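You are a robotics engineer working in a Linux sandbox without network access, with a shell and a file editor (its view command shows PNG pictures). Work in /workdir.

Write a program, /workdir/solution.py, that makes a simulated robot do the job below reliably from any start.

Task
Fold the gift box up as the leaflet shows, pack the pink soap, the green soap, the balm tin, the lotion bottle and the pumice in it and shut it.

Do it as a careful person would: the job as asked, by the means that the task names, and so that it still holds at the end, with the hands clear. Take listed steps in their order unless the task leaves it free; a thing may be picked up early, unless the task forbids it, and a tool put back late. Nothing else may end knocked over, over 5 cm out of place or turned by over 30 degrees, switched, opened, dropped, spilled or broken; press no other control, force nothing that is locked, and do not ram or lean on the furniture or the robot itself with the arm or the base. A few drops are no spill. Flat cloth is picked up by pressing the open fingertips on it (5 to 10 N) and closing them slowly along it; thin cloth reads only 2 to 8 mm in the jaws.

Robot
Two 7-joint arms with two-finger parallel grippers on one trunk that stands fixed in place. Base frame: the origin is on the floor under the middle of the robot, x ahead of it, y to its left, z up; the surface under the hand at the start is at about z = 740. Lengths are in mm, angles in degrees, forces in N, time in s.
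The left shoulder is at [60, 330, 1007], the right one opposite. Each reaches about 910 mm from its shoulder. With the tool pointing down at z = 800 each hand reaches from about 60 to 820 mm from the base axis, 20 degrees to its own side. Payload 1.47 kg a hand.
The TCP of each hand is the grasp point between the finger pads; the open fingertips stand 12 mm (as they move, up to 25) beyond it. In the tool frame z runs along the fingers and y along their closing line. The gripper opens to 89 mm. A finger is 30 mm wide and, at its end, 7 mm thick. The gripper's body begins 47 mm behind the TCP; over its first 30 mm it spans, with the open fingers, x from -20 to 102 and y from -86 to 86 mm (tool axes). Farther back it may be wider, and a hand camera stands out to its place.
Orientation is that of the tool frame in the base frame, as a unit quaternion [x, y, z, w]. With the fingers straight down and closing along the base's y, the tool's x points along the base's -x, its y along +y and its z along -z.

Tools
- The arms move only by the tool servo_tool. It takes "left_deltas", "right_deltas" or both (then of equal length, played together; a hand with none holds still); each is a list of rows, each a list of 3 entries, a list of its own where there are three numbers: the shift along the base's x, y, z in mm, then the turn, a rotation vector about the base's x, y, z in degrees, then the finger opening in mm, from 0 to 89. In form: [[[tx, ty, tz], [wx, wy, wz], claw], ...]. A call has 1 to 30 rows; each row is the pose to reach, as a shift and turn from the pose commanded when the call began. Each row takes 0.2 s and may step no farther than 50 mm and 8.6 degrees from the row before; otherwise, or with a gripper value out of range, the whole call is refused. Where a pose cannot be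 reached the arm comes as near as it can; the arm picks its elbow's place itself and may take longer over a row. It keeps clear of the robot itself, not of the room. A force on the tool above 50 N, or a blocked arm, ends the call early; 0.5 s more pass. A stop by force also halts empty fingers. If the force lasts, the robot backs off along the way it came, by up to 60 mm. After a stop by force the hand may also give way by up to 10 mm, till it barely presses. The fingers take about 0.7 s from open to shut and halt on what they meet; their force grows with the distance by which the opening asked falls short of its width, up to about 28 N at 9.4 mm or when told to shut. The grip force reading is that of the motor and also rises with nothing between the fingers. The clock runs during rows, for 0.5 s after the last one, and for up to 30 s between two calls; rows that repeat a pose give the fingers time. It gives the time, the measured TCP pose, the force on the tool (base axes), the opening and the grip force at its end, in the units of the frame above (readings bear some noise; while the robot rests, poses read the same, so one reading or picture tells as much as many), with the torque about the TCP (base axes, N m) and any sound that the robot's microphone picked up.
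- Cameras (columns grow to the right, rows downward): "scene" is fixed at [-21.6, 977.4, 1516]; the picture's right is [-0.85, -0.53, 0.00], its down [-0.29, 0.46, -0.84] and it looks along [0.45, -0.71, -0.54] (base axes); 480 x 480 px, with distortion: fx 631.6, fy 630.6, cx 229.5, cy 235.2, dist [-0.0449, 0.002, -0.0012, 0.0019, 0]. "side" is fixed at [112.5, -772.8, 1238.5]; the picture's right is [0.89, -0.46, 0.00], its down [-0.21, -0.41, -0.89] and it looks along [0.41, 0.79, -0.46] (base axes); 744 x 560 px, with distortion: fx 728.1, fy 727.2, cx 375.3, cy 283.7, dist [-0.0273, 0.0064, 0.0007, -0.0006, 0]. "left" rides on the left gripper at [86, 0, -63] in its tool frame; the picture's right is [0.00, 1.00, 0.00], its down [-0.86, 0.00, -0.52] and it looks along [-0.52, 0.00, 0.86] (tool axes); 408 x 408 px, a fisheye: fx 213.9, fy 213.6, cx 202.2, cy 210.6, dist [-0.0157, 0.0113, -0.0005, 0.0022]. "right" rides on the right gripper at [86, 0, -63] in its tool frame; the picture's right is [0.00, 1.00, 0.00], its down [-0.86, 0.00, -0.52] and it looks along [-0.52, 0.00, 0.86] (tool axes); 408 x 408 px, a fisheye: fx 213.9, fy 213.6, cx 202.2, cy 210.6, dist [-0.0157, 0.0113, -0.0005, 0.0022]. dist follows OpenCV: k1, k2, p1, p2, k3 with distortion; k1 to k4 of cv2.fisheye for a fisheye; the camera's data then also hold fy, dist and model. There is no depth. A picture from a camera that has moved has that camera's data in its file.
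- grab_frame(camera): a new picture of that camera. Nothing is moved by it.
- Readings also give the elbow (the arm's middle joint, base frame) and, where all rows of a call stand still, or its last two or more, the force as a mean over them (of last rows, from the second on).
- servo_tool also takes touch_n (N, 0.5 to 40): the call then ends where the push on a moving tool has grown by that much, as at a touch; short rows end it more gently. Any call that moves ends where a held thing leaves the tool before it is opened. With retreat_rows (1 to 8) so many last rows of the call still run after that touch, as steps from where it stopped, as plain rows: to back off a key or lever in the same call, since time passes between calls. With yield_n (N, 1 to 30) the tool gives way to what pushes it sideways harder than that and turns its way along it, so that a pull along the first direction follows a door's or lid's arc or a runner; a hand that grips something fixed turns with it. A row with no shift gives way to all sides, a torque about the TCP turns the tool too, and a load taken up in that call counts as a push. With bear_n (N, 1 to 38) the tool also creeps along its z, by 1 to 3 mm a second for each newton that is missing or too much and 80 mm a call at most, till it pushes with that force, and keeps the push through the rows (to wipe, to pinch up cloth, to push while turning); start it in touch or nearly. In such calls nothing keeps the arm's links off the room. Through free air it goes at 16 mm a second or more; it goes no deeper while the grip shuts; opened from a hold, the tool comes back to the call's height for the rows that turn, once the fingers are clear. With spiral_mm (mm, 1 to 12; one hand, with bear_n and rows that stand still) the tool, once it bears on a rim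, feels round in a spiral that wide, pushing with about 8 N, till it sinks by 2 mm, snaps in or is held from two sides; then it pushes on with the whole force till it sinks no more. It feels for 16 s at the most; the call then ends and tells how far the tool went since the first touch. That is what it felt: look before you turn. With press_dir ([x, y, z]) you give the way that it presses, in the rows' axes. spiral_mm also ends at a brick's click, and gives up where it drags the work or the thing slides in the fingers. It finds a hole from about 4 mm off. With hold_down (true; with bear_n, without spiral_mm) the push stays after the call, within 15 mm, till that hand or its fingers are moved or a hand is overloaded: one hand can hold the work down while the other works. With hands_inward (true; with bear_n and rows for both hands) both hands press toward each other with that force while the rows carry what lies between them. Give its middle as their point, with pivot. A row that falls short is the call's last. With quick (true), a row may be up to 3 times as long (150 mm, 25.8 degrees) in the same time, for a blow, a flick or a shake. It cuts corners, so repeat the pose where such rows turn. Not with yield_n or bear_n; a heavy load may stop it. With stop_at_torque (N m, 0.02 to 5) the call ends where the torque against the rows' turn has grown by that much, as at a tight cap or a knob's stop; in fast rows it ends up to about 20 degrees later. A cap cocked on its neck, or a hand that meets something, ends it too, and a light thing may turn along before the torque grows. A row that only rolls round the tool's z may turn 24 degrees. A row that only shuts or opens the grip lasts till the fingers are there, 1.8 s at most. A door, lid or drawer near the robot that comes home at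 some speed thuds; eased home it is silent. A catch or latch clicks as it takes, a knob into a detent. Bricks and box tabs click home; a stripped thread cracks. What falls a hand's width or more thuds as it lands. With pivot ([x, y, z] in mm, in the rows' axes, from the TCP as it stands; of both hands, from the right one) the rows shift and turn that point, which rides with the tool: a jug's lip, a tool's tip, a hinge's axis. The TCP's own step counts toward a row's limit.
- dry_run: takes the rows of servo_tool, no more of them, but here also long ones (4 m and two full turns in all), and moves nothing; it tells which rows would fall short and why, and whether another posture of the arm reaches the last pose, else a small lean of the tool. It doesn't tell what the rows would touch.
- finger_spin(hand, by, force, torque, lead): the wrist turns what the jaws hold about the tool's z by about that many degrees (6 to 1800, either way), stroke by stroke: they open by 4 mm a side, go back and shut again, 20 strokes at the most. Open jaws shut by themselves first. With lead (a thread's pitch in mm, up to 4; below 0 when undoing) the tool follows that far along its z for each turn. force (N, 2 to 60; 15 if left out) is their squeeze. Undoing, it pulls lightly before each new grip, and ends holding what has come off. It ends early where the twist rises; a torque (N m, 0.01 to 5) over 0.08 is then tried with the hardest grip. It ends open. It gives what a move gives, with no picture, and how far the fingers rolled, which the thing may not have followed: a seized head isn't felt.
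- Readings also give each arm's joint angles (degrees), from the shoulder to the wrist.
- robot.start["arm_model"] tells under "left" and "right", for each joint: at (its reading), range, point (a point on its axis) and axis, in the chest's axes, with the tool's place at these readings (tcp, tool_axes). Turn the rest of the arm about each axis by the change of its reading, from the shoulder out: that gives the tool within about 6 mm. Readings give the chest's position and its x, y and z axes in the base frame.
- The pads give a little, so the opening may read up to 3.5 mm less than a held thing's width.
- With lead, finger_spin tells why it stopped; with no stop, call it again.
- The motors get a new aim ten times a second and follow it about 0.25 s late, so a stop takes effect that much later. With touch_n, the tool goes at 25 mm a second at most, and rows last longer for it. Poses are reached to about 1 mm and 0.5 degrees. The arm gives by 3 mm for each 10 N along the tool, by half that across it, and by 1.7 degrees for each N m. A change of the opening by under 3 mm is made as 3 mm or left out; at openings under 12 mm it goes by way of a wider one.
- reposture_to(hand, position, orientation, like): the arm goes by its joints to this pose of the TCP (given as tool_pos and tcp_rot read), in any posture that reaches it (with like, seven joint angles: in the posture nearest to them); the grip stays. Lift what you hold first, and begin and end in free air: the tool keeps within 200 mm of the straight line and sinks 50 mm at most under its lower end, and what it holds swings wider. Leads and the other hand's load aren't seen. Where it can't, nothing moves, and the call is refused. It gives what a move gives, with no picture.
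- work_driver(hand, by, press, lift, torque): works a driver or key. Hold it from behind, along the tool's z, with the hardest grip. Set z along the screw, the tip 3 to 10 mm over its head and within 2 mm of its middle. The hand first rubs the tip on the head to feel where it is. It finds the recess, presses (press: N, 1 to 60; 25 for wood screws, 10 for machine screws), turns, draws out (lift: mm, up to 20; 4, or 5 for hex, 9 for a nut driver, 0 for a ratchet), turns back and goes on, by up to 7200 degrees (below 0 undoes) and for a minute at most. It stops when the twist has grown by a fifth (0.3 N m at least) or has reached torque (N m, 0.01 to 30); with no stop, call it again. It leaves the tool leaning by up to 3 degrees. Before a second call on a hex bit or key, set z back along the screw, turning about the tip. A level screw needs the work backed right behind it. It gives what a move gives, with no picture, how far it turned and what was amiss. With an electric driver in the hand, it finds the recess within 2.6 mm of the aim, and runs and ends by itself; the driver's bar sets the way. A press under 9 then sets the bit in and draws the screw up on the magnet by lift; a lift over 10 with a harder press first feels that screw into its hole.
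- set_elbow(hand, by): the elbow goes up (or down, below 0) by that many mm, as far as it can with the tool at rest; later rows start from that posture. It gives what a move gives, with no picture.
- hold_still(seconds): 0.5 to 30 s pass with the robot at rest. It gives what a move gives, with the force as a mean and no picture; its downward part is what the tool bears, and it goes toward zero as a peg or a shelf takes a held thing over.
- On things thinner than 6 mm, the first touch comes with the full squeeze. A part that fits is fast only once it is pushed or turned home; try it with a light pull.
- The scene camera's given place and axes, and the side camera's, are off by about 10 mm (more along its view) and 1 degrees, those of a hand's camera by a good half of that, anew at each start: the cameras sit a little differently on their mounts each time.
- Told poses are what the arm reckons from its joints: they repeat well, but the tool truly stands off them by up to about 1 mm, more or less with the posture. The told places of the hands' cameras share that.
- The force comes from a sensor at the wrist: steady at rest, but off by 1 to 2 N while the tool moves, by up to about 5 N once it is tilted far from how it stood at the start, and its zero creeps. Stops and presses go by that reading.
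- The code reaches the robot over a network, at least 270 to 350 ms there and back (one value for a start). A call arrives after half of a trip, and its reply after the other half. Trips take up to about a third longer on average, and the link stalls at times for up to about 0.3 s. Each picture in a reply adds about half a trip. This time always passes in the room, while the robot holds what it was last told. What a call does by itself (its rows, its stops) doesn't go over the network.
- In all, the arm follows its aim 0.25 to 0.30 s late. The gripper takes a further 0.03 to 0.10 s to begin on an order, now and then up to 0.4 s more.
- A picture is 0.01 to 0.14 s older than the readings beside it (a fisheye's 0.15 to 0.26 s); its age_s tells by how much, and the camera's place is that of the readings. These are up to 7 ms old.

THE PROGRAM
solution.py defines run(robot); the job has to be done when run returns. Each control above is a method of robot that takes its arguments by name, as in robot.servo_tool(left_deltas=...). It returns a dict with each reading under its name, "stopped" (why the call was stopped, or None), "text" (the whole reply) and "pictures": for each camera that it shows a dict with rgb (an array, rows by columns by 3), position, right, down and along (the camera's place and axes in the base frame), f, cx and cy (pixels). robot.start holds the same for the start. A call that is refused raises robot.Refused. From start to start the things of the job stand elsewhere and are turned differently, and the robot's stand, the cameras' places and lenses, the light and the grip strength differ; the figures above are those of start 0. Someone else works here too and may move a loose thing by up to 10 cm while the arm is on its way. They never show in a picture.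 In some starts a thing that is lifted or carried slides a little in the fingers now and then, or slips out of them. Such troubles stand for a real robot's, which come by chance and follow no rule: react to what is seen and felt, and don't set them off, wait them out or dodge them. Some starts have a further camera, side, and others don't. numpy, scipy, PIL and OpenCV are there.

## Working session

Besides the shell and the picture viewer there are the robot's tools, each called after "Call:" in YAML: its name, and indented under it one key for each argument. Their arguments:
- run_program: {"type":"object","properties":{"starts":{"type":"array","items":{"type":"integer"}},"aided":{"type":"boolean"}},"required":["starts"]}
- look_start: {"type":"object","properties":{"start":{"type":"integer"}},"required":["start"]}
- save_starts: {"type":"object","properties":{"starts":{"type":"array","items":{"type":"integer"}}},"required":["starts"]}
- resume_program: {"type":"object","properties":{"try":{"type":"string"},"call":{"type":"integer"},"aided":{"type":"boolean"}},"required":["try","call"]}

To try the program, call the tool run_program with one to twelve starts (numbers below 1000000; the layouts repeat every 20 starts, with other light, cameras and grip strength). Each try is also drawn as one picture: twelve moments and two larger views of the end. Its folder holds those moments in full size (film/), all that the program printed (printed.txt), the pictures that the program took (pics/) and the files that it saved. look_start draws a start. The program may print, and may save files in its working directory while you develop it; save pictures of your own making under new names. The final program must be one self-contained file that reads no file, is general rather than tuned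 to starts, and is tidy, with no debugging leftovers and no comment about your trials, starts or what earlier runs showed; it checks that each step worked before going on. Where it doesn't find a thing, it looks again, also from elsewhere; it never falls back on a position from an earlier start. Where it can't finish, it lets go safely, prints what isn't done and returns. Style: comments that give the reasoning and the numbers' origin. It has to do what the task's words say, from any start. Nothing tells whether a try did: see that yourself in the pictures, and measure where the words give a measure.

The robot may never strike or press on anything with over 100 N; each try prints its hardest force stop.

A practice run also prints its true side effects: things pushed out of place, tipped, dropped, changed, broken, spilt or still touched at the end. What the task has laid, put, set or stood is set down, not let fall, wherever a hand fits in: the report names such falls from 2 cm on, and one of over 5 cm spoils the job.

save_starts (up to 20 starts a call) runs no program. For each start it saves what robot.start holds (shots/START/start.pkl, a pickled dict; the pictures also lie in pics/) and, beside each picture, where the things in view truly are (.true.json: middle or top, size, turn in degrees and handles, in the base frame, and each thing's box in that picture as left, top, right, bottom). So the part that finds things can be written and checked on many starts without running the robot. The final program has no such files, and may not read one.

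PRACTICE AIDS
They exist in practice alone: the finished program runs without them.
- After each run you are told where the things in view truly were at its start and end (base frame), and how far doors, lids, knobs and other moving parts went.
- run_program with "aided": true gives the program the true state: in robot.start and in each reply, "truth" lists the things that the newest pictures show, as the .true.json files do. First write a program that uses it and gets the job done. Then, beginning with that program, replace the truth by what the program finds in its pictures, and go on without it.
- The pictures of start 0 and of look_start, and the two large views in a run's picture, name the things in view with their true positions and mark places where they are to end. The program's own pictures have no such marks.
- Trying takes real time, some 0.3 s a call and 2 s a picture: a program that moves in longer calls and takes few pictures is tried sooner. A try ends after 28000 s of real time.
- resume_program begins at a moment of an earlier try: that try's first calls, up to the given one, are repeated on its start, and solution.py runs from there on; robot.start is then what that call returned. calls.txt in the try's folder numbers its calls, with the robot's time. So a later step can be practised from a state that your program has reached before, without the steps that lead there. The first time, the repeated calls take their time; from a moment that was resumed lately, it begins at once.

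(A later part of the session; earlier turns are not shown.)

```bash
cd /workdir; cat src/20_vision.py
```

```text
# ---------------------------------------------------------------- seeing the box

LENS_CIRCLE = 232      # px; the fisheye's picture is black from about 240 px off its middle
BODY_ROW = 335         # px; from here down the gripper's own body fills the picture


def sample(image, uv):
    uv = uv.astype(np.float32)
    flat = uv.reshape(-1, uv.shape[-2], 2)
    found = cv2.remap(image, flat[..., 0], flat[..., 1], cv2.INTER_LINEAR)
    return found.reshape(uv.shape[:-1] + image.shape[2:])


def woody(tones):
    """Wood or card.  All else on the table is at least 0.11 less yellow than wood, or far greener."""
    return tones[..., 1] + 0.7 * np.minimum(tones[..., 0], 0) > -0.14


class View:
    """A picture from a hand's camera."""

    def __init__(self, hand, picture, mount):
        self.hand = hand
        self.rgb = np.asarray(picture["rgb"], np.float32)
        self.told = (np.array(picture["position"], float), Rotation.from_matrix(
            np.array([picture[k] for k in ("right", "down", "along")], float).T).as_matrix())
        self.focal = np.array([picture["f"], picture["fy"]])
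        self.middle = np.array([picture["cx"], picture["cy"]])
        self.lens = picture["dist"]
        self.mount_at(mount)
        # Green minus blue, over the brightness, is blind to shadows: about 0.27 on the card, 0.1 on wood.
        bright = self.rgb.sum(axis=2)
        self.yellow = (self.rgb[..., 1] - self.rgb[..., 2]) / (bright + 20)
        rows, columns = np.indices(bright.shape)
        self.inside = (np.hypot(columns - self.middle[0], rows - self.middle[1]) < LENS_CIRCLE) & (rows < BODY_ROW)
        # Black things (the fingers, above all) hide what is behind them and tint the pixels next to them.
        black = (bright < 150) & (cv2.blur(self.yellow, (3, 3)) < 0.18)
        black = cv2.morphologyEx(black.astype(np.uint8), cv2.MORPH_OPEN, np.ones((3, 3)))
        self.clear = (self.inside & (cv2.dilate(black, np.ones((5, 5))) == 0)).astype(np.float32)

    def mount_at(self, mount):
        """mount: the camera's shift and turn against its told pose, and by how many px edges bleed."""
        position, axes = self.told
        self.position, self.axes, self.bleed = position + axes @ mount[:3], axes @ turn(mount[3:6]), mount[6]

    def project(self, points):
        seen = (points - self.position) @ self.axes
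        radius = np.hypot(seen[..., 0], seen[..., 1]) + 1e-9
        angle = np.arctan2(radius, seen[..., 2])
        angle = angle * np.polyval([*self.lens[3::-1], 1], angle ** 2)
        return seen[..., :2] * (angle / radius)[..., None] * self.focal + self.middle

    def silhouette(self, box, scale=2):
        uv = self.project(box.place())
        mask = np.zeros((scale * self.rgb.shape[0], scale * self.rgb.shape[1]), np.uint8)
        for number in range(len(PANELS)):
            corners = np.round((scale * (uv[RIM_PANEL == number] + 0.5) - 0.5) * 16).astype(np.int32)
            cv2.fillPoly(mask, [corners], 255, shift=4)
        return cv2.resize(mask, self.rgb.shape[1::-1], interpolation=cv2.INTER_AREA).astype(np.float32) / 255

    def card_level(self):
        """The yellowness half way between the table's and the card's, which the colour cast shifts."""
        values = cv2.blur(self.yellow, (3, 3))[self.clear > 0]
        level = 0.19
        for _ in range(3):
            card, wood = values[values > level], values[(values <= level) & (values > 0.04)]
            if min(len(card), len(wood)) > 300:
                level = (np.median(card) + np.median(wood)) / 2
        return level

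    def tones(self):
        """Redness, yellowness and brightness as logarithms against the table's wood: free of cast and exposure."""
        red, green, blue = np.log(cv2.blur(self.rgb, (3, 3)) + 5).transpose(2, 0, 1)
        tones = np.dstack([red - green, green - blue, green])
        wood = (self.clear > 0) & (self.yellow > 0.055) & (self.yellow < self.card_level())
        return tones - np.median(tones[wood], axis=0) if wood.sum() > 300 else tones - np.float32([0.15, 0.28, 5.16])


class Plan:
    """A square grid of points on a level plane; rows run along x, columns along y."""

    def __init__(self, centre, reach, step, height=0.0):
        self.step = step
        span = np.arange(-round(reach / step), round(reach / step) + 1) * step
        x, y = np.meshgrid(centre[0] + span, centre[1] + span, indexing="ij")
        self.points = np.stack([x, y, np.full_like(x, TABLE + height)], axis=-1)

    def of(self, view, image):
        return sample(image, view.project(self.points))


def search_box(view, box, reach, yaw_range):
    """The pose near `box` at which its silhouette covers the most card and the least table."""
    step, size = 5.0, 340.0       # the blank reaches 320 mm from the middle of its floor
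    card = np.where(cv2.blur(view.yellow, (3, 3)) > view.card_level(), 1, -1).astype(np.float32) * view.clear
    seen = Plan(box.centre, size + reach, step).of(view, card)
    # A view from straight above the box's middle would lose the parallax of the raised panels.
    shape = Plan(box.centre, size, step).of(view, view.silhouette(box))
    if max(abs(angle) for angle in box.folds.values()) < 5:
        shape = np.zeros_like(shape)
        cells = (box.place()[:, 1::-1] - box.centre[1::-1] + size) / step
        for number in range(len(PANELS)):
            cv2.fillPoly(shape, [np.round(cells[RIM_PANEL == number] * 16).astype(np.int32)], 1, shift=4)
    best = (-np.inf, box)
    for angle in np.arange(-yaw_range, yaw_range + 1, 3.0):
        spin = cv2.getRotationMatrix2D((size / step, size / step), angle, 1)
        score = cv2.matchTemplate(seen, cv2.warpAffine(shape, spin, shape.shape), cv2.TM_CCORR)
        row, column = np.unravel_index(score.argmax(), score.shape)
        if score.max() > best[0]:
            shift = (np.array([row, column]) - (len(score) - 1) / 2) * step
            best = (score.max(), box.moved(*(box.centre[:2] + shift), wrap(box.yaw + angle)))
    return best[1]


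def find_edges(view, box, width):
    """Pair the rim samples that lie on the box's silhouette with the card's edge within `width` px.

    Returns their panels, their places on the flat blank, the edge points and the outward normals in the
    picture, and the panels of all the samples at which an edge should have shown.
    """
    axes, _ = box.frames()
    axes = axes[RIM_PANEL]
    points = box.place()
    uv = view.project(points)
    along = view.project(points + np.einsum("nij,nj->ni", axes, np.cross(UP, RIM_OUT))) - uv
    normal = along[:, ::-1] * [1, -1] / (np.linalg.norm(along, axis=1)[:, None] + 1e-9)
    outward = view.project(points + np.einsum("nij,nj->ni", axes, RIM_OUT)) - uv
    normal *= np.where((normal * outward).sum(axis=1) < 0, -1, 1)[:, None]
    # Of the card's two faces, the one whose rim sticks out farther makes the silhouette.
    face = view.project(points + axes[:, :, 2] * CARD / 2) - uv
    side = np.where((normal * face).sum(axis=1) < 0, -1, 1)[:, None]
    flat, uv = RIM_POINT + side * UP * CARD / 2, uv + side * face

    offsets = np.arange(-width - 3, width + 3.01, 0.5)
    line = uv[:, None] + offsets[:, None] * normal[:, None]
    drawn = sample(view.silhouette(box), line)
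    due = (RIM_STRAIGHT & (drawn[:, (offsets > 1.4) & (offsets < 5)].max(axis=1) < 0.3)
           & (drawn[:, (offsets < -2) & (offsets > -5)].min(axis=1) > 0.7)
           & (sample(view.clear, line)[:, abs(offsets) < 5].min(axis=1) > 0.99))
    profile = sample(view.yellow, line)
    # Means over 1.5 to 3 px to either side of each candidate place, clear of the lens's blur.
    windows = np.lib.stride_tricks.sliding_window_view(profile, 13, axis=1)
    inner, outer = windows[..., :4].mean(axis=2), windows[..., -4:].mean(axis=2)
    drop = windows[..., :6].mean(axis=2) - windows[..., 7:].mean(axis=2)
    level = view.card_level()
    drop = np.where((inner > level) & (outer < level), drop - 0.002 * abs(offsets[6:-6]), 0)
    rows, best = np.arange(len(uv)), drop.argmax(axis=1)
    inner, outer = inner[rows, best], outer[rows, best]
    share = (windows[rows, best, 3:10] - outer[:, None]) / np.maximum(inner - outer, 1e-3)[:, None]
    offset = offsets[6:-6][best] + 0.5 * (np.clip(share, 0, 1).sum(axis=1) - 3.5)
    found = due & (drop[rows, best] > 0.06)
    return (RIM_PANEL[found], flat[found], (uv + offset[:, None] * normal)[found], normal[found]), RIM_PANEL[due]


def edge_errors(view, box, edges):
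    panel, flat, uv, normal = edges
    return ((view.project(box.place(panel, flat)) - uv) * normal).sum(axis=1) + view.bleed


def fit_box(views, box, loose=None, mount=None, widths=(9, 5, 3, 3)):
    """Fit the box's pose to the outline in the views.

    `loose` names creases to fit as well, each with how far it may be from its angle in `box`.  With
    `mount`, the views are of one camera, whose mount is fitted too and changed in place.
    """
    loose = loose or {}
    count = 3 + len(loose)
    values = np.array([*box.centre[:2], box.yaw, *(box.folds[name] for name in loose)])
    spread = np.array([100, 100, 30, *loose.values()], float)
    prior = values.copy()
    if mount is not None:       # the task gives about 6 mm and 0.6 degrees for all three axes together
        values, prior = np.append(values, mount), np.append(prior, np.zeros(7))
        spread = np.append(spread, [4, 4, 4, 0.33, 0.33, 0.33, 0.5])

    def apply(values):
        if mount is not None:
            mount[:] = values[count:]
            for view in views:
                view.mount_at(mount)
        return box.moved(*values[:3]).folded(dict(zip(loose, values[3:count])))

    def errors(values, pairs, scale):
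        trial = apply(values)
        off = np.concatenate([edge_errors(view, trial, edges) for view, edges in zip(views, pairs)])
        # Cauchy's loss, as some edges belong to something else.  All edges of a view share the arm's
        # error of pose, so each counts far less than its own sharpness would allow.
        off = 0.2 * np.sign(off) * scale * np.sqrt(np.log1p((off / scale) ** 2))
        return np.concatenate([off, (values - prior) / spread])

    for width in widths:
        pairs = [find_edges(view, apply(values), width)[0] for view in views]
        values = least_squares(errors, values, args=(pairs, width / 4), x_scale=spread, max_nfev=8).x
    return apply(values)


def agreement(views, box, panels=PANELS):
    """How many rim samples of these panels lie on the card's edge, and how many of them are in view."""
    numbers = [list(PANELS).index(name) for name in panels]
    hits = due = 0
    for view in views:
        edges, expected = find_edges(view, box, 3)
        hits += np.isin(edges[0][abs(edge_errors(view, box, edges)) < 1.5], numbers).sum()
        due += np.isin(expected, numbers).sum()
    return hits, due


def likeliest(views, box, outcomes):
    """Of the ways in which the box may be folded, the one that covers the most card and the least table."""
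    cards = []
    for view in views:
        card = cv2.blur(view.yellow, (3, 3)) > view.card_level()
        cards.append(np.where(card, 1, -1) * view.clear * (card | woody(view.tones())))

    def score(folds):
        # A panel that stands within the others' silhouette tells nothing: then it is taken to be as expected.
        doubt = 1.5 * sum(abs(angle - box.folds[name]) for name, angle in folds.items())
        return sum((view.silhouette(box.folded(folds)) * card).sum() for view, card in zip(views, cards)) - doubt

    return box.folded(max(outcomes, key=score))
```

```bash
cd /workdir; cat src/30_arms.py
```

```text
# ---------------------------------------------------------------- moving the arms

SHOULDER = {"left": np.array([60.0, 330.0, 1007.0]), "right": np.array([60.0, -330.0, 1007.0])}
# From the arm model: the two long links, and how far the wrist joint sits behind and beside the TCP.
UPPER_ARM, FOREARM, WRIST_BEHIND, WRIST_BESIDE = 297.7, 351.2, 247.0, 76.0
HALF_FINGER = 15.0
# Balls (x, y, z in the tool frame, and radius) that cover the gripper's body and its camera.
BODY_BALLS = [(0, s * y, z, r) for s in (-1, 1) for y, z, r in ((32, -72, 30), (26, -110, 36), (15, -145, 42))] + [
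    (0, 0, -180, 42), (0, 0, -215, 42), (-45, 0, -115, 28), (94, 0, -77, 27), (60, 0, -100, 10)]

Pose = namedtuple("Pose", "tcp axes width")


def tip_length(width):
    """How far the fingertips stand beyond the TCP; they swing on an arc as they open."""
    return np.interp(width, [0, 30, 45, 60, 75, 89], [23.6, 24.3, 23.8, 22.4, 19.3, 14.4])


def tip_pose(tip, axes, width=0.0):
    return Pose(tip - axes[:, 2] * tip_length(width), axes, width)


def shifted(pose, by):
    return pose._replace(tcp=pose.tcp + by)


def lifted(pose, height):
    """The pose with its fingertips at least `height` above the table."""
    return shifted(pose, UP * max(0.0, TABLE + height - pose.tcp[2] - pose.axes[2, 2] * tip_length(pose.width)))


class Arm:
    """How an arm stands at a pose, with its elbow where it was read, or else up and swung outward by `swing`."""

    def __init__(self, hand, pose, elbow=None, swing=0):
        shoulder, along = SHOULDER[hand], pose.axes[:, 2]
        wrist = neck = pose.tcp - WRIST_BEHIND * along
        for _ in range(2):
            span = np.linalg.norm(wrist - shoulder)
            out = (wrist - shoulder) / span
            bend = np.clip((UPPER_ARM ** 2 + span ** 2 - FOREARM ** 2) / (2 * UPPER_ARM * span), -1, 1)
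            up, aside = unit(UP - out * out[2]), unit(np.array([out[1], -out[0], 0])) * SIGN[hand]
            self.elbow = elbow if elbow is not None else shoulder + UPPER_ARM * (
                out * bend + (up * cosd(swing) + aside * sind(swing)) * math.sqrt(1 - bend ** 2))
            ahead = unit(neck - self.elbow - along * ((neck - self.elbow) @ along))
            wrist = neck - WRIST_BESIDE * ahead
        span = np.linalg.norm(wrist - shoulder)
        # Reach to spare, short of a straight elbow and of one folded so far that the wrist meets the shoulder.
        self.spare = min(UPPER_ARM + FOREARM - 12 - span, span - 148)
        # The last joint is at zero when the camera points away from the elbow.
        self.roll = math.degrees(math.atan2(ahead @ pose.axes[:, 1], ahead @ pose.axes[:, 0]))
        self.azimuth = azimuth(wrist - shoulder)

        half = pose.width / 2
        gripper = np.array([(0, s * y, z, r) for s in (-1, 1) for y, z, r in (
            (half + 3, 12, 16), (half + 5, -15, 17), (32 + 0.76 * half, -45, 20))] + BODY_BALLS, float)
        gripper[:, :3] = pose.tcp + gripper[:, :3] @ pose.axes.T
        across = np.cross(along, ahead)
        self.balls = np.vstack([gripper, [[*(wrist + k * across), 52] for k in (-45, 0, 45)],
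                                [[*(end + (self.elbow - end) * k / 5), 58]
                                 for end in (wrist, shoulder) for k in range(1, 6)]])

    def gap(self, other):
        apart = np.linalg.norm(self.balls[:, None, :3] - other.balls[:, :3], axis=2)
        return (apart - self.balls[:, None, 3] - other.balls[:, 3]).min()

    def distance(self, points):
        return (np.linalg.norm(self.balls[:, None, :3] - points, axis=2) - self.balls[:, 3:]).min()

    def clearance(self, room):
        return (room.clearance(self.balls[:, :3]) - self.balls[:, 3]).min()


def joint_angles(model, hand, pose, arm):
    """The angles at which the robot's own model of the arm stands as `arm` does."""
    chest, side = SHOULDER[hand] * UP, -SIGN[hand]

    def errors(angles):
        axes, shift, joints = np.eye(3), chest, []
        for point, axis, change in zip(np.array(model["point"]), np.array(model["axis"]), angles - model["at"]):
            joints.append(axes @ point + shift)
            axes = axes @ turn(unit(axis) * change)
            shift = joints[-1] - axes @ point
        askew = turn_vector(axes @ np.array(model["tool_axes"]).T @ pose.axes.T)
        return np.concatenate([axes @ model["tcp"] + shift - pose.tcp, 5 * askew, 0.1 * (joints[3] - arm.elbow)])

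    guess = [-side * arm.azimuth, 20, 0, 90, 0, 70, np.clip(side * arm.roll, -170, 170)]
    return least_squares(errors, guess, bounds=np.array(model["range"]).T, max_nfev=40).x


class Rig:
    """The two arms: keeps the pose that each was last told, and cuts ways into rows."""

    def __init__(self, robot):
        self.robot, self.reading = robot, robot.start
        self.aim = {hand: self.measured(hand, min(89.0, robot.start[hand + "_width"])) for hand in HANDS}
        self.room = self.holder = None
        self.heard = ""

    def read(self, hand, name):
        return np.array(self.reading[f"{hand}_{name}"], float)

    def measured(self, hand, width):
        return Pose(self.read(hand, "tool_pos"), Rotation.from_quat(self.read(hand, "tcp_rot")).as_matrix(), width)

    def take_over(self, hand):
        """After a stop, a press or a shortfall, rows count from the measured pose."""
        self.aim[hand] = self.measured(hand, self.aim[hand].width)

    def tip(self, hand):
        pose = self.measured(hand, self.aim[hand].width)
        return pose.tcp + pose.axes[:, 2] * tip_length(pose.width)

    def force(self, hand):
        return self.read(hand, "contact_force")

    def holds(self, hand):
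        """Whether something keeps the jaws wider than they were told."""
        return self.read(hand, "width") > self.aim[hand].width + 1.2

    def arm(self, hand):
        return Arm(hand, self.aim[hand], self.read(hand, "elbow"))

    def rows(self, hand, way, step=40, angle=8):
        """Poses through `way`, turning the camera round the side on which the last joint stays in range."""
        rows, start = [], self.aim[hand]
        roll = -SIGN[hand] * self.read(hand, "joint angles")[6]
        for goal in way:
            (camera, lean), (goal_camera, goal_lean) = split_axes(start.axes), split_axes(goal.axes)
            spin = wrap(goal_camera - camera)
            roll += spin - wrap(Arm(hand, goal).azimuth - Arm(hand, start).azimuth)
            if abs(roll) > 180 and abs(spin) > 20:
                spin, roll = spin - math.copysign(360, roll), wrap(roll)
            count = math.ceil(max(1, np.linalg.norm(goal.tcp - start.tcp) / step,
                                  math.hypot(spin, 1.1 * np.linalg.norm(goal_lean - lean)) / angle))
            rows += [Pose(start.tcp + (goal.tcp - start.tcp) * share,
                          turn(lean + (goal_lean - lean) * share) @ tool_axes(camera + spin * share), goal.width)
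                     for share in np.arange(1, count + 1) / count]
            start = goal
        return rows

    def play(self, ways, step=40, angle=8, **options):
        """Move one hand or both through their ways.  Returns whether a touch ended the move."""
        rows = {hand: self.rows(hand, way, step, angle) for hand, way in ways.items()}
        length = max(map(len, rows.values()))
        rows = {hand: poses + poses[-1:] * (length - len(poses)) for hand, poses in rows.items()}
        size = 20                                    # so many rows never add up to a half turn
        for first in range(0, length, size):
            self.reading = self.robot.servo_tool(**options, **{
                hand + "_deltas": [[(pose.tcp - self.aim[hand].tcp).tolist(),
                                    turn_vector(pose.axes @ self.aim[hand].axes.T).tolist(), float(pose.width)]
                                   for pose in poses[first:first + size]] for hand, poses in rows.items()})
            text, stopped = self.reading["text"], self.reading["stopped"]
            self.heard += " ".join(line for line in text.splitlines() if line.startswith("heard"))
            short = "out of reach" in text
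            for hand, poses in rows.items():
                self.aim[hand] = poses[first:first + size][-1]
                if stopped or short or "bear_n" in options:
                    self.take_over(hand)
            if stopped and "touch_n" in options:
                return True
            if stopped or short:
                raise Upset(stopped or "a pose was out of reach")
        return False

    def go(self, hand, *way, **options):
        return self.play({hand: way}, **options)

    def shift(self, hand, by, **options):
        return self.go(hand, shifted(self.aim[hand], by), **options)

    def grip(self, hand, width):
        self.go(hand, self.aim[hand]._replace(width=width))

    def bear(self, hand, force, direction, rows=8, **options):
        self.go(hand, *[self.aim[hand]] * rows, bear_n=force, press_dir=direction.tolist(), **options)

    def wait(self, seconds):
        self.reading = self.robot.hold_still(seconds=seconds)

    def rise(self, hand, height):
        """Straight up, which also ends a hold; the robot then counts rows from where it has come to."""
        self.take_over(hand)
        self.go(hand, shifted(self.aim[hand], UP * 8), lifted(shifted(self.aim[hand], UP * 8), height))
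        self.take_over(hand)
        if self.holder == hand:
            self.holder = None

    def spare_along(self, hand, way):
        """The least room, in mm, that the arm has on this way: from the other arm, the things and its limits."""
        other, spare = self.arm(OTHER[hand]), []
        for pose in self.rows(hand, way):
            arm = Arm(hand, pose)
            spare += [arm.gap(other), arm.spare + 20] + ([arm.clearance(self.room) + 15] if self.room else [])
        return min(spare)

    def parking(self, hand):
        """Out on the hand's own side, where the other arm never comes."""
        return tip_pose(np.array([380, -SIGN[hand] * 520, TABLE + 230]), tool_axes(-SIGN[hand] * 90))

    def travel(self, hand, goal, height):
        """Up, across with the fingertips at `height` or above, and down to `goal`; round the other arm."""
        first, last = lifted(self.aim[hand], height), lifted(goal, height)
        aside = lifted(self.parking(hand), height)._replace(width=first.width)
        detours = [[], [first._replace(axes=last.axes)], [last._replace(axes=first.axes)],
                   [aside._replace(axes=first.axes), aside._replace(axes=last.axes)]]
        best = (-np.inf, None)
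        for detour in detours:
            way = [first, *detour, last] + self.descent(last, goal)
            best = max(best, (self.spare_along(hand, way), way), key=lambda pair: pair[0])
            if best[0] > 15:
                break
            if self.holder is None and self.make_way(OTHER[hand], height):
                return self.travel(hand, goal, height)
        if best[0] < -5:
            raise Upset(f"there is no clear way for the {hand} hand")
        self.go(hand, *best[1])

    @staticmethod
    def descent(start, goal):
        """The last rows are short, so that the arm does not swing past the goal."""
        return [shifted(goal, UP * above) for above in (42, 20, 7, 0) if goal.tcp[2] + above < start.tcp[2] - 1]

    def approach(self, hand, goal):
        """Across at the present height and down to a goal that is near."""
        above = shifted(goal, UP * max(0, self.aim[hand].tcp[2] - goal.tcp[2]))
        self.go(hand, above, *self.descent(above, goal))

    def make_way(self, hand, height):
        """Take a free hand out to its parking place without turning it.  Returns whether it had to move."""
        pose, place = self.aim[hand], self.parking(hand).tcp
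        if np.linalg.norm(pose.tcp[:2] - place[:2]) < 30:
            return False
        camera = split_axes(pose.axes)[0]
        roll = -SIGN[hand] * self.read(hand, "joint angles")[6]
        swing = wrap(azimuth(place - SHOULDER[hand]) - Arm(hand, pose).azimuth)
        camera += np.clip(roll - swing, -150, 150) - (roll - swing)
        self.go(hand, lifted(pose, height), lifted(Pose(place, tool_axes(camera), pose.width), height))
        return True

    def jump(self, hand, goal, swing=0):
        """Go by the joints, through free air, into the posture that Arm reckons with."""
        like = joint_angles(self.robot.start["arm_model"][hand], hand, goal, Arm(hand, goal, swing=swing))
        try:
            self.reading = self.robot.reposture_to(hand=hand, position=goal.tcp.tolist(), like=like.tolist(),
                                                   orientation=Rotation.from_matrix(goal.axes).as_quat().tolist())
            self.take_over(hand)
        except self.robot.Refused:
            self.go(hand, goal._replace(width=self.aim[hand].width))

    def wandered(self, hand, swing=0):
        """The arm picks its elbow's place itself; this is how far that is from the one that Arm reckons with."""
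        return np.linalg.norm(self.read(hand, "elbow") - Arm(hand, self.aim[hand], swing=swing).elbow)

    def straighten(self, hand):
        if self.wandered(hand) > 150:                # on so long a way the tool swings wide
            self.make_way(hand, 230)
        if self.wandered(hand) > 60:
            self.jump(hand, self.aim[hand])

    def elbow_out(self, hand):
        """Swing the elbow away from the other arm, as far as the last joint's travel allows."""
        swing = max((swing for swing in (15, 30) if abs(Arm(hand, self.aim[hand], swing=swing).roll) < 155), default=0)
        if self.wandered(hand, swing) > 40:
            self.jump(hand, self.aim[hand], swing)

    def come_up(self, height):
        """Raise both hands, the holding one last.  One that the other arm hems in waits for it, or edges away."""
        waiting = sorted(HANDS, key=lambda hand: hand == self.holder)
        for attempt in range(6):
            hand = waiting.pop(0)
            try:
                if attempt > 2:
                    self.shift(hand, 30 * unit((self.tip(hand) - self.tip(OTHER[hand])) * [1, 1, 0]) + 5 * UP)
                self.rise(hand, height)
            except Upset:
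                waiting.append(hand)
            if not waiting:
                return
        raise Failed("the hands cannot come up")
```

```bash
cd /workdir; cat src/40_steps.py
```

```text
# ---------------------------------------------------------------- the steps

HOVER = 115.0       # fingertips this high pass over the walls, and their camera takes in the whole box


class Stance(namedtuple("Stance", "hand x y z camera lean toward width", defaults=(0, 0, 0))):
    """A hand's pose in the box frame: its fingertips' place, its axes as in tool_axes, and its opening."""

    def at(self, box):
        axes = tool_axes(box.yaw + self.camera, self.lean, box.yaw + self.toward)
        return tip_pose(box.at(self.x, self.y, self.z), axes, self.width)


class Step:
    """One fold, or another piece of the job.

    stances:  the poses that it needs room for; the hand looks from above the first
    folds:    the angles at which it leaves its creases
    outcomes: the states, good and bad, that the pictures afterwards have to tell apart
    least:    the angle from which on the crease of the step's name counts as folded
    """

    def __init__(self, name, hand, stances, folds, least):
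        self.name, self.hand, self.stances, self.folds, self.least = name, hand, stances, folds, least
        self.outcomes = [{name: angle} for angle in range(0, 121, 8)]
        self.made = False

    def done(self, box):
        return self.made and box.folds[self.name] >= self.least


class Flap(Step):
    """Lift a panel by its cut edge, with the side of a fingertip, and fold it over to `final`."""

    def __init__(self, name, hand, crease, length, final, rest, least, push=(12, 16), dwell=0, lever=0.72):
        self.crease, self.out, self.length, self.lever = crease, PANELS[name][2], length, lever * length
        self.hand, self.final, self.push, self.dwell = hand, final, push, dwell
        stances = [self.finger(length + 7, 0), self.pressing(min(final, 140)), self.pressing(final)]
        super().__init__(name, hand, stances, {name: rest}, least)

    def finger(self, out, z):
        """The finger with its inner face `out` from the crease."""
        return Stance(self.hand, *(self.crease + (out + HALF_FINGER) * heading(self.out)[:2]), z, self.out)

    def pressing(self, angle):
        """The finger with its lower edge on the outer face of the panel, when that stands at `angle`."""
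        return self.finger(self.lever * cosd(angle) + CARD / 2 * sind(angle),
                           self.lever * sind(angle) + CARD / 2 * (1 - cosd(angle)))

    def raise_edge(self, rig, box):
        """Nothing fits under the card, so friction has to carry its edge: push on it and go along its arc."""
        hand, length, out, along = self.hand, self.length, box.toward(self.out), box.toward(self.out + 90)
        first = box.folds[self.name] if box.folds[self.name] > 12 else 0
        edge, z = length * cosd(first), length * sind(first) - 6
        rig.approach(hand, self.finger(length + 7, max(z, 9)).at(box))
        zero = rig.force(hand)
        if not first:
            rig.shift(hand, -13 * UP, touch_n=2.5, step=2.5)
            z = rig.tip(hand)[2] - TABLE - 0.4
            if abs(z) > 2.5:
                raise Upset(f"the finger did not meet the table beside the {self.name}")
        rig.go(hand, self.finger(edge + 6, z).at(box), self.finger(edge - 4, z).at(box), step=2.5)
        for _ in range(4):
            force = rig.force(hand) - zero
            missing = self.push[0] - force @ out + 0.5 * max(0, force[2])     # less the friction on the table
            if missing < 2:
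                break
            rig.shift(hand, -out * min(4, missing / 2), step=2)
        # Up to about 50 degrees the edge cannot slide on the finger, and a level push would only jam it.
        start, angles = rig.aim[hand], [first] + [angle for angle in (4, 10, 18, 30, 45, 62) if angle > first]
        for low, high in zip(angles, angles[1:]):
            rig.go(hand, *[shifted(start, out * (length * cosd(angle) - edge) + UP * length * (sind(angle) - sind(first)))
                           for angle in np.linspace(low, high, 4)[1:]])
            force = rig.force(hand) - zero
            if high < 45 and force @ out < self.push[0] / 4:
                raise Upset(f"the edge of the {self.name} slipped off the finger")
            # Keep up the push, and give way sideways; the arm's stiffness is about 2.5 and 5 N/mm there.
            push = self.push[high >= 10] * cosd(high) if high < 45 else 0
            start = shifted(start, along * np.clip(force @ along / 5, -1, 1)
                            - out * np.clip((push - force @ out) / 2.5, -1.5, 3.5))
        # From here the finger slides down onto the panel's face, unless its corner has got on top of the edge.
        if rig.go(hand, self.pressing(90).at(box), touch_n=25, step=5):
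            rig.go(hand, self.finger(length + 7, length).at(box), step=10)
            raise Upset(f"the finger stuck on the edge of the {self.name}")

    def work(self, job):
        rig, box = job.rig, job.box
        self.raise_edge(rig, box)
        arc = [self.pressing(angle).at(box) for angle in np.linspace(90, self.final, 1 + (self.final - 82) // 8)]
        rig.go(self.hand, *arc, step=7)
        if self.dwell:
            rig.wait(self.dwell)         # a crease that is held over sets farther
        rig.go(self.hand, *arc[::-1], self.finger(self.length + 7, self.lever).at(box), step=15)


class Ear(Step):
    """Sweep an ear of a raised side inward with a fingertip, round its upright crease."""

    def __init__(self, side, end, final, rest, least, dwell=0):
        self.hand, self.end, self.final, self.dwell = side, 1 if end == "back" else -1, final, dwell
        name = f"{side} {end} ear"
        super().__init__(name, side, [self.finger(0, 30), self.finger(80), self.finger(115), self.finger(final)],
                         {name: rest}, least)

    def finger(self, angle, gap=0):
        """On the ear's outer face 34 mm from its crease: low, where a loose side gives least, and rising
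        a little, which keeps the ear's corner off the floor."""
        off = HALF_FINGER + gap
        x = SIDE_X - 34 * sind(angle) + off * cosd(angle)
        y = self.end * (EAR_Y + 34 * cosd(angle) + off * sind(angle)) + CARD / 2
        return Stance(self.hand, SIGN[self.hand] * x, y, np.interp(angle, [30, 110], [8, 12]), 90 - 90 * SIGN[self.hand])

    def work(self, job):
        rig, box = job.rig, job.box
        first = np.clip(box.folds[self.name] - 35, 0, 45)
        rig.approach(self.hand, self.finger(first, 0 if first else 30).at(box))
        # An ear takes about 1 N.
        if rig.go(self.hand, *[self.finger(angle).at(box) for angle in np.linspace(first, self.final, 14)], touch_n=10):
            rig.go(self.hand, self.finger(45, 10).at(box), step=10)
            raise Upset(f"the {self.name} caught on something")
        if self.dwell:
            rig.wait(self.dwell)
        rig.go(self.hand, *[self.finger(angle).at(box) for angle in np.linspace(self.final, 45, 9)], step=10)


class Upright(Step):
    """Folding its ears leaves a side leaning out by 5 degrees more; a push up to upright undoes that."""

    def __init__(self, side):
        self.beside = Stance(side, SIGN[side] * (SIDE_X + HALF_FINGER + 24), 0, 7, 90 - 90 * SIGN[side])
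        super().__init__(side + " side", side, [self.beside], {}, 0)
        self.outcomes = []

    def work(self, job):
        rig, box = job.rig, job.box
        rig.approach(self.hand, self.beside.at(box))
        rig.shift(self.hand, -25 * SIGN[self.hand] * box.X, touch_n=6, step=4)
        rig.go(self.hand, self.beside.at(box), step=10)


class FrontWall(Flap):
    """Stand the front wall up, roll the inner wall over the ears and snap its tabs into the floor."""

    CREASED = {"wall top": 3, "inner wall": 58}
    SPRUNG = [{"front wall": 52, **CREASED}, {"front wall": 52, "wall top": 31, "inner wall": 72}]
    LOCKED = {"front wall": 89.5, "wall top": 80.5, "inner wall": 98.5, "left side": 89, "right side": 89,
              "left front ear": 89.6, "right front ear": 89.6}
    # The fingertip's way (Y, z): over the wall, round the inner crease at 32 mm from it, then off the
    # inner wall's edge and after it into the corner.
    OVER = [(-91, 59), (-75, 64), (-55, 71), (-36, 62), (-22, 55)]
    DOWN = [(-22, 42), (-27, 31), (-31, 20), (-35, 10), (-40, 5), (-54, 4.5)]

    def __init__(self):
        # Of the strip's two inner creases, the one that yields first takes nearly all of a fold.  That has to
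        # be the farther one, or the tabs drag on the floor; a hard push along the card picks it out.  The wall
        # is then lifted by the bend that this leaves, since the whole strip would buckle.
        self.inner = Flap("inner wall", "right", (0, INNER_Y), INNER_Y - INNER_EDGE, 135, 58, 40, push=(12, 25))
        super().__init__("front wall", "right", (0, -WALL_Y), -WALL_Y - INNER_Y + 0.4, 90, 89.5, 80, lever=0.62)
        self.ridge = Stance("left", -78, -70, 64, 90, 35, 180)
        self.stances = self.inner.stances + [self.rolling(-22, 55), self.ridge]
        self.folds = self.LOCKED
        flat = {"front wall": 0, "wall top": 0, "inner wall": 0}
        self.outcomes = [{**flat, **folds} for folds in ({}, self.CREASED, *self.SPRUNG, self.LOCKED)]

    @staticmethod
    def rolling(y, z):
        return Stance("right", 25, y, z, -90)       # off the middle, which leaves room for the other hand

    def roll(self, job):
        rig, box = job.rig, job.box
        if box.folds["inner wall"] < self.inner.least:
            self.inner.work(job)
        rig.approach("right", self.finger(self.length + 35, 9).at(box))
        self.raise_edge(rig, box)
        rig.go("right", *[self.rolling(*place).at(box) for place in self.OVER], step=5)
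        # It takes up to 20 N.  An ear that has been drawn inward blocks the way, and springs back when let go.
        if rig.go("right", *[self.rolling(*place).at(box) for place in self.DOWN], touch_n=30, step=3):
            raise Upset("the inner wall is blocked")

    def work(self, job):
        rig, box = job.rig, job.box
        rig.heard = ""
        if box.folds["front wall"] < self.least:
            self.roll(job)
        else:                                       # wedged just short of its slots
            rig.go("right", lifted(self.rolling(-25, 5).at(box), job.height()))
            rig.approach("right", self.rolling(-25, 5).at(box))
            rig.go("right", self.rolling(*self.DOWN[-1]).at(box), touch_n=20, step=3)
        rig.bear("right", 15, -box.Y)
        # This finger now keeps the wall from springing back, and holds the box down in the other's stead.
        rig.bear("right", 20, -UP, rows=12, hold_down=True)
        rig.rise("left", 75)
        rig.holder = "right"
        rig.go("left", *[self.ridge._replace(**place).at(box) for place in (
            {"x": -85, "y": 40, "z": 85}, {"x": -85, "z": 85}, {})], step=25)
        rig.shift("left", -14 * UP, touch_n=3, step=3)
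        for force in (12, 20, 30, 37):
            if rig.heard.count("click") < 2:
                rig.bear("left", force, -UP)
        rig.rise("left", 85)
        rig.rise("right", 0)
        rig.shift("right", 25 * box.Y + 10 * UP)
        if "click" not in rig.heard:
            raise Upset("the tabs did not click")


class BackWall(Step):
    """Take the lid by a wing and swing it up with the back wall.  That springs back to about 39 degrees."""

    def __init__(self):
        self.wide = Stance("right", WING_X + 8, 185, 16, 90, 8, 90, 70)
        super().__init__("back wall", "right", [self.wide, self.pinching(45), self.pinching(89)], {"back wall": 39}, 25)

    def pinching(self, angle):
        y, z = self.wide.y - WALL_Y, self.wide.z - CARD / 2
        return Stance("right", WING_X, WALL_Y + y * cosd(angle) - z * sind(angle),
                      CARD / 2 + y * sind(angle) + z * cosd(angle), 90, self.wide.lean - angle, 90)

    def work(self, job):
        rig, box = job.rig, job.box
        rig.approach("right", self.wide.at(box))
        pinch = self.pinching(0).at(box)
        rig.go("right", *[pinch._replace(width=width) for width in (40, 20, 0)])
        rig.grip("right", 0)
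        if not 1 < rig.read("right", "width") < 7:
            rig.grip("right", 70)
            raise Upset("the jaws missed the wing")
        rig.go("right", *[self.pinching(angle).at(box) for angle in np.linspace(0, 89, 20)], step=12)
        rig.wait(8)
        rig.go("right", *[self.pinching(angle).at(box) for angle in np.linspace(89, 45, 7)], step=12)
        free = shifted(rig.aim["right"], 8 * box.X)._replace(width=70)
        rig.go("right", free, free, free, free)
        rig.shift("right", -70 * free.axes[:, 2])


class Pack(Step):
    """Put the things into the box."""

    # Three in front and two behind, clear of where the wings and the flap will come down.  Each row fills from
    # its far end, so that a thing which slips out on its way in lands on the bare floor.
    SLOTS = {name: Stance("right", x, y, CARD + 1, camera) for name, x, y, camera in (
        ("pink soap", -55, -26, -90), ("green soap", 0, -26, -90), ("balm tin", -48, 35, -90),
        ("lotion bottle", 34, 35, 180), ("pumice", 55, -24, -90))}
    OVER_WALL = 72.0        # the walls are 51 high, and a thing may slide down in the jaws

    def __init__(self):
        super().__init__("packing", "right", list(self.SLOTS.values()), {}, 0)
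        self.outcomes = []

    def done(self, box):
        return self.made

    def work(self, job):
        tries = dict.fromkeys(self.SLOTS, 0)
        while True:
            inside = job.look_inside()
            # One that has come to lie elsewhere in the box is set right, unless that has failed already.
            missing = [name for name, slot in self.SLOTS.items() if name not in inside
                       or tries[name] < 3 and np.linalg.norm(inside[name][:2] - slot[1:3]) > 15]
            if not missing:
                return
            name = missing[0]
            tries[name] += 1
            if tries[name] > 7:
                raise Failed(f"the {name} could not be put into the box")
            try:
                self.put(job, name, self.take(job, name, wary=tries[name] < 3), stack=tries[name] > 3)
            except Upset as upset:
                print("trying again:", upset)
                job.let_go()

    @staticmethod
    def take(job, name, wary):
        """Returns the pose in which the thing was taken."""
        rig, width = job.rig, LOOKS[name][1]
        thing, base, others = job.find(name)
        pose = job.grasp(thing, base, others)
        rig.travel("right", lifted(pose, max(base + 45, 54)), job.height())
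        if wary:                                     # someone may have moved it meanwhile
            close = find_things(job.look("right"), thing.place, 40, base).get(name)
            if not close or np.linalg.norm(close.place - thing.place) > 9:
                raise Upset(f"the {name} is no longer where it was seen")
        if rig.go("right", pose, touch_n=5, step=5) and rig.tip("right")[2] > TABLE + base + 12:
            raise Upset(f"the fingers met something beside the {name}")
        rig.grip("right", width - 10)                # which gives the full squeeze
        if abs(rig.read("right", "width") - width) > 4:
            rig.grip("right", pose.width)
            raise Upset(f"the jaws missed the {name}")
        job.load = name
        return rig.aim["right"]

    def put(self, job, name, taken, stack):
        rig, box = job.rig, job.box
        slot = self.SLOTS[name]._replace(width=taken.width)
        way = [lifted(slot.at(box), self.OVER_WALL)]
        if (abs(box.local(taken.tcp)[:2]) > [SIDE_X, WALL_Y]).any():
            # Low, so that it falls little should it slip out: to beside the box first, then over the wall.
            beside, low = slot._replace(x=SIDE_X + 75).at(box), BOARD_HEIGHT + THING_HEIGHT + 16
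            way = [lifted(taken, low), lifted(beside, low), lifted(beside, self.OVER_WALL)] + way
        else:
            way = [lifted(taken, self.OVER_WALL)] + way
        if min(Arm("right", pose).distance(box.place()) for pose in rig.rows("right", way[:2])) < 3:
            way = [lifted(taken, job.height()), lifted(way[-1], job.height()), way[-1]]
        rig.go("right", way[0], step=15)
        rig.go("right", *way[1:], step=25)
        rig.go("right", shifted(slot.at(box), -3 * UP), touch_n=3, step=3)
        # Had it slid in the jaws, it may have come down on a wall or on another thing; there is room for the latter.
        if rig.tip("right")[2] > TABLE + (28 if stack else 17) and rig.holds("right"):
            rig.go("right", *way[::-1], lifted(taken, taken.tcp[2] - TABLE), step=25)
            raise Upset(f"the {name} did not go down into its place")
        job.release()


class Shut(Step):
    """Squeeze the wings in from both sides, lead the lid down by them, and press it home."""

    def __init__(self):
        ends = [self.squeezing(hand, *angles, x=x) for hand in HANDS[::-1]
                for angles, x in (((39, 0), 136), ((70, 20), 91), ((90, 62), 125))]
        super().__init__("lid", "right", ends + [self.pressing(91)], {
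            "back wall": 90, "lid": 90, "left wing": 88, "right wing": 88}, 80)
        self.outcomes = [{"back wall": wall, "lid": lid} for wall in range(30, 91, 10) for lid in range(0, 91, 10)]

    @staticmethod
    def squeezing(hand, wall, lid, x, above=26.0, drift=0.0):
        """A fingertip's inner edge at `x`, on the wing 100 mm from the lid's crease and `above` its face."""
        height = LID_Y - WALL_Y
        y = WALL_Y + height * cosd(wall) + 100 * cosd(wall + lid) - above * sind(wall + lid) - drift
        z = CARD / 2 + height * sind(wall) + 100 * sind(wall + lid) + above * cosd(wall + lid)
        outward = 90 - 90 * SIGN[hand]
        # Leaning out by 8 degrees, only the tip touches, and the lid can turn about it.
        return Stance(hand, SIGN[hand] * (x + HALF_FINGER * cosd(8)), y, z - HALF_FINGER * sind(8), outward, 8, outward)

    @staticmethod
    def pressing(lid):
        """A finger on top of the lid, 116 mm from its crease, with the back wall upright."""
        return Stance("left", -10, WALL_Y - 116 * sind(lid) + HALF_FINGER + CARD / 2 * cosd(lid),
                      50 + 116 * cosd(lid) + CARD / 2 * sind(lid), 90)

    def lead_down(self, job):
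        rig, box = job.rig, job.box
        wall, lid = box.folds["back wall"], box.folds["lid"]

        def both(places):
            rig.play({hand: [self.squeezing(hand, *place).at(box) for place in places] for hand in HANDS}, step=9)

        for hand in HANDS:
            beside = self.squeezing(hand, wall, lid, 136, 12).at(box)
            rig.travel(hand, lifted(beside, job.height() + 10), job.height())
            rig.elbow_out(hand)
            rig.approach(hand, beside)
        # In along the arc of the wings' edges, to 1 mm past upright.
        both([(wall, lid, WING_X + 39 * cosd(angle), 26 + 39 * (sind(angle) - 1)) for angle in (40, 50, 60, 70, 80, 88)]
             + [(wall, lid, WING_X - 1)])
        # The lid's crease is bent along with the wall's: with a straight lid, the wall's spring would drag the box.
        bent = max(lid, 34)
        both([(*angles, WING_X - 1) for angles in np.linspace((wall, lid), (90, bent), 22)])
        # Drawing forward all the while keeps the wall upright, so that the wings clear the ears; the box slides along.
        draw = 20
        both([(90, angle, WING_X - 1, 26, draw * share ** 0.5)
              for angle, share in np.linspace((bent, 0), (62, 1), 14)])
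        both([(90, 62, x, 26, draw) for x in (97, 125)])
        job.box = box.moved(*box.at(0, -draw)[:2], box.yaw).folded({**self.folds, "lid": 60})

    def work(self, job):
        rig = job.rig
        if job.box.folds["lid"] < 50:
            self.lead_down(job)
            job.inspect([self])
            if job.box.folds["lid"] < 50 or job.box.folds["back wall"] < 78:
                raise Upset("the wings did not go in")
        box = job.box
        rig.travel("left", self.pressing(42).at(box), job.height())
        rig.go("left", *[self.pressing(angle).at(box) for angle in np.linspace(42, 91, 12)], touch_n=12, step=6)
        if rig.tip("left")[2] > TABLE + 54:
            raise Upset("the lid does not go home")


class Group(namedtuple("Group", "holder force steps")):
    """Steps that are done under one hold: the holding finger's stance and how hard it presses."""


def side_step(side, hand):
    # Folded to 144 degrees for 10 s, a side stays at 83.  Leaning out more, it would lift its ears above
    # the front wall; upright, it would let them scrape on the floor.
    return Flap(side + " side", hand, (SIGN[side] * SIDE_X, 0), SIDE_LENGTH, 144, 83, 70, dwell=10)


def floor_hold(hand, side, y=0, swing=0):
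    """On the floor and leaning away from the side that is worked on."""
    away = 90 + 90 * SIGN[side] + swing
    return Stance(hand, -SIGN[side] * 30, y, CARD, away, 20, away)


def first_sides():
    """The flat blank cannot be slid, so one side has to be raised wherever it lies: all the ways to do that."""
    return [Group(floor_hold(OTHER[hand], side, y, swing), 28, [side_step(side, hand)])
            for swing in (0, 40, -40, 80, -80) for y in (0, 35, -35) for side in HANDS for hand in (side, OTHER[side])]


def later_groups(first):
    """The rest of the leaflet's steps, after the side named `first` is up."""
    second = OTHER[first]

    def ears(side):
        return [Ear(side, end, 155, 80, 55) for end in ("front", "back")] + [Upright(side)]

    def wing(side):
        # A wing has to stay springy, as the lid is led by it: folded no farther than upright, it rests at 44.
        # The back ear is folded again now that the side stands firm, or the lid's wing would land on it.
        return [Flap(side + " wing", side, (SIGN[side] * WING_X, 205), WING_LENGTH - 1, 90, 44, 28, push=(11, 15)),
                Ear(side, "back", 158, 91, 55, dwell=2)]

    # The flap has to rest past upright to find its way in behind the front wall.
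    flap = Flap("flap", "left", (0, FLAP_Y), FLAP_LENGTH + 0.5, 172, 99, 80, push=(13, 18), dwell=5)
    return [
        Group(floor_hold(first, second), 28, [side_step(second, second)] + ears(second)),
        Group(floor_hold(second, first), 24, ears(first)),
        Group(Stance("left", 0, 48, CARD, 118, 28, 118), 28, [FrontWall()]),
        Group(Stance("right", 40, 172, CARD, -40, 30, -22), 34, [flap] + wing("left")),
        Group(Stance("left", -20, 190, CARD, 180, 25, 180), 30, wing("right")),
        Group(floor_hold("left", "right", -10), 25, [BackWall()]),
        Group(None, 0, [Pack()]),
        Group(None, 0, [Shut()])]
```

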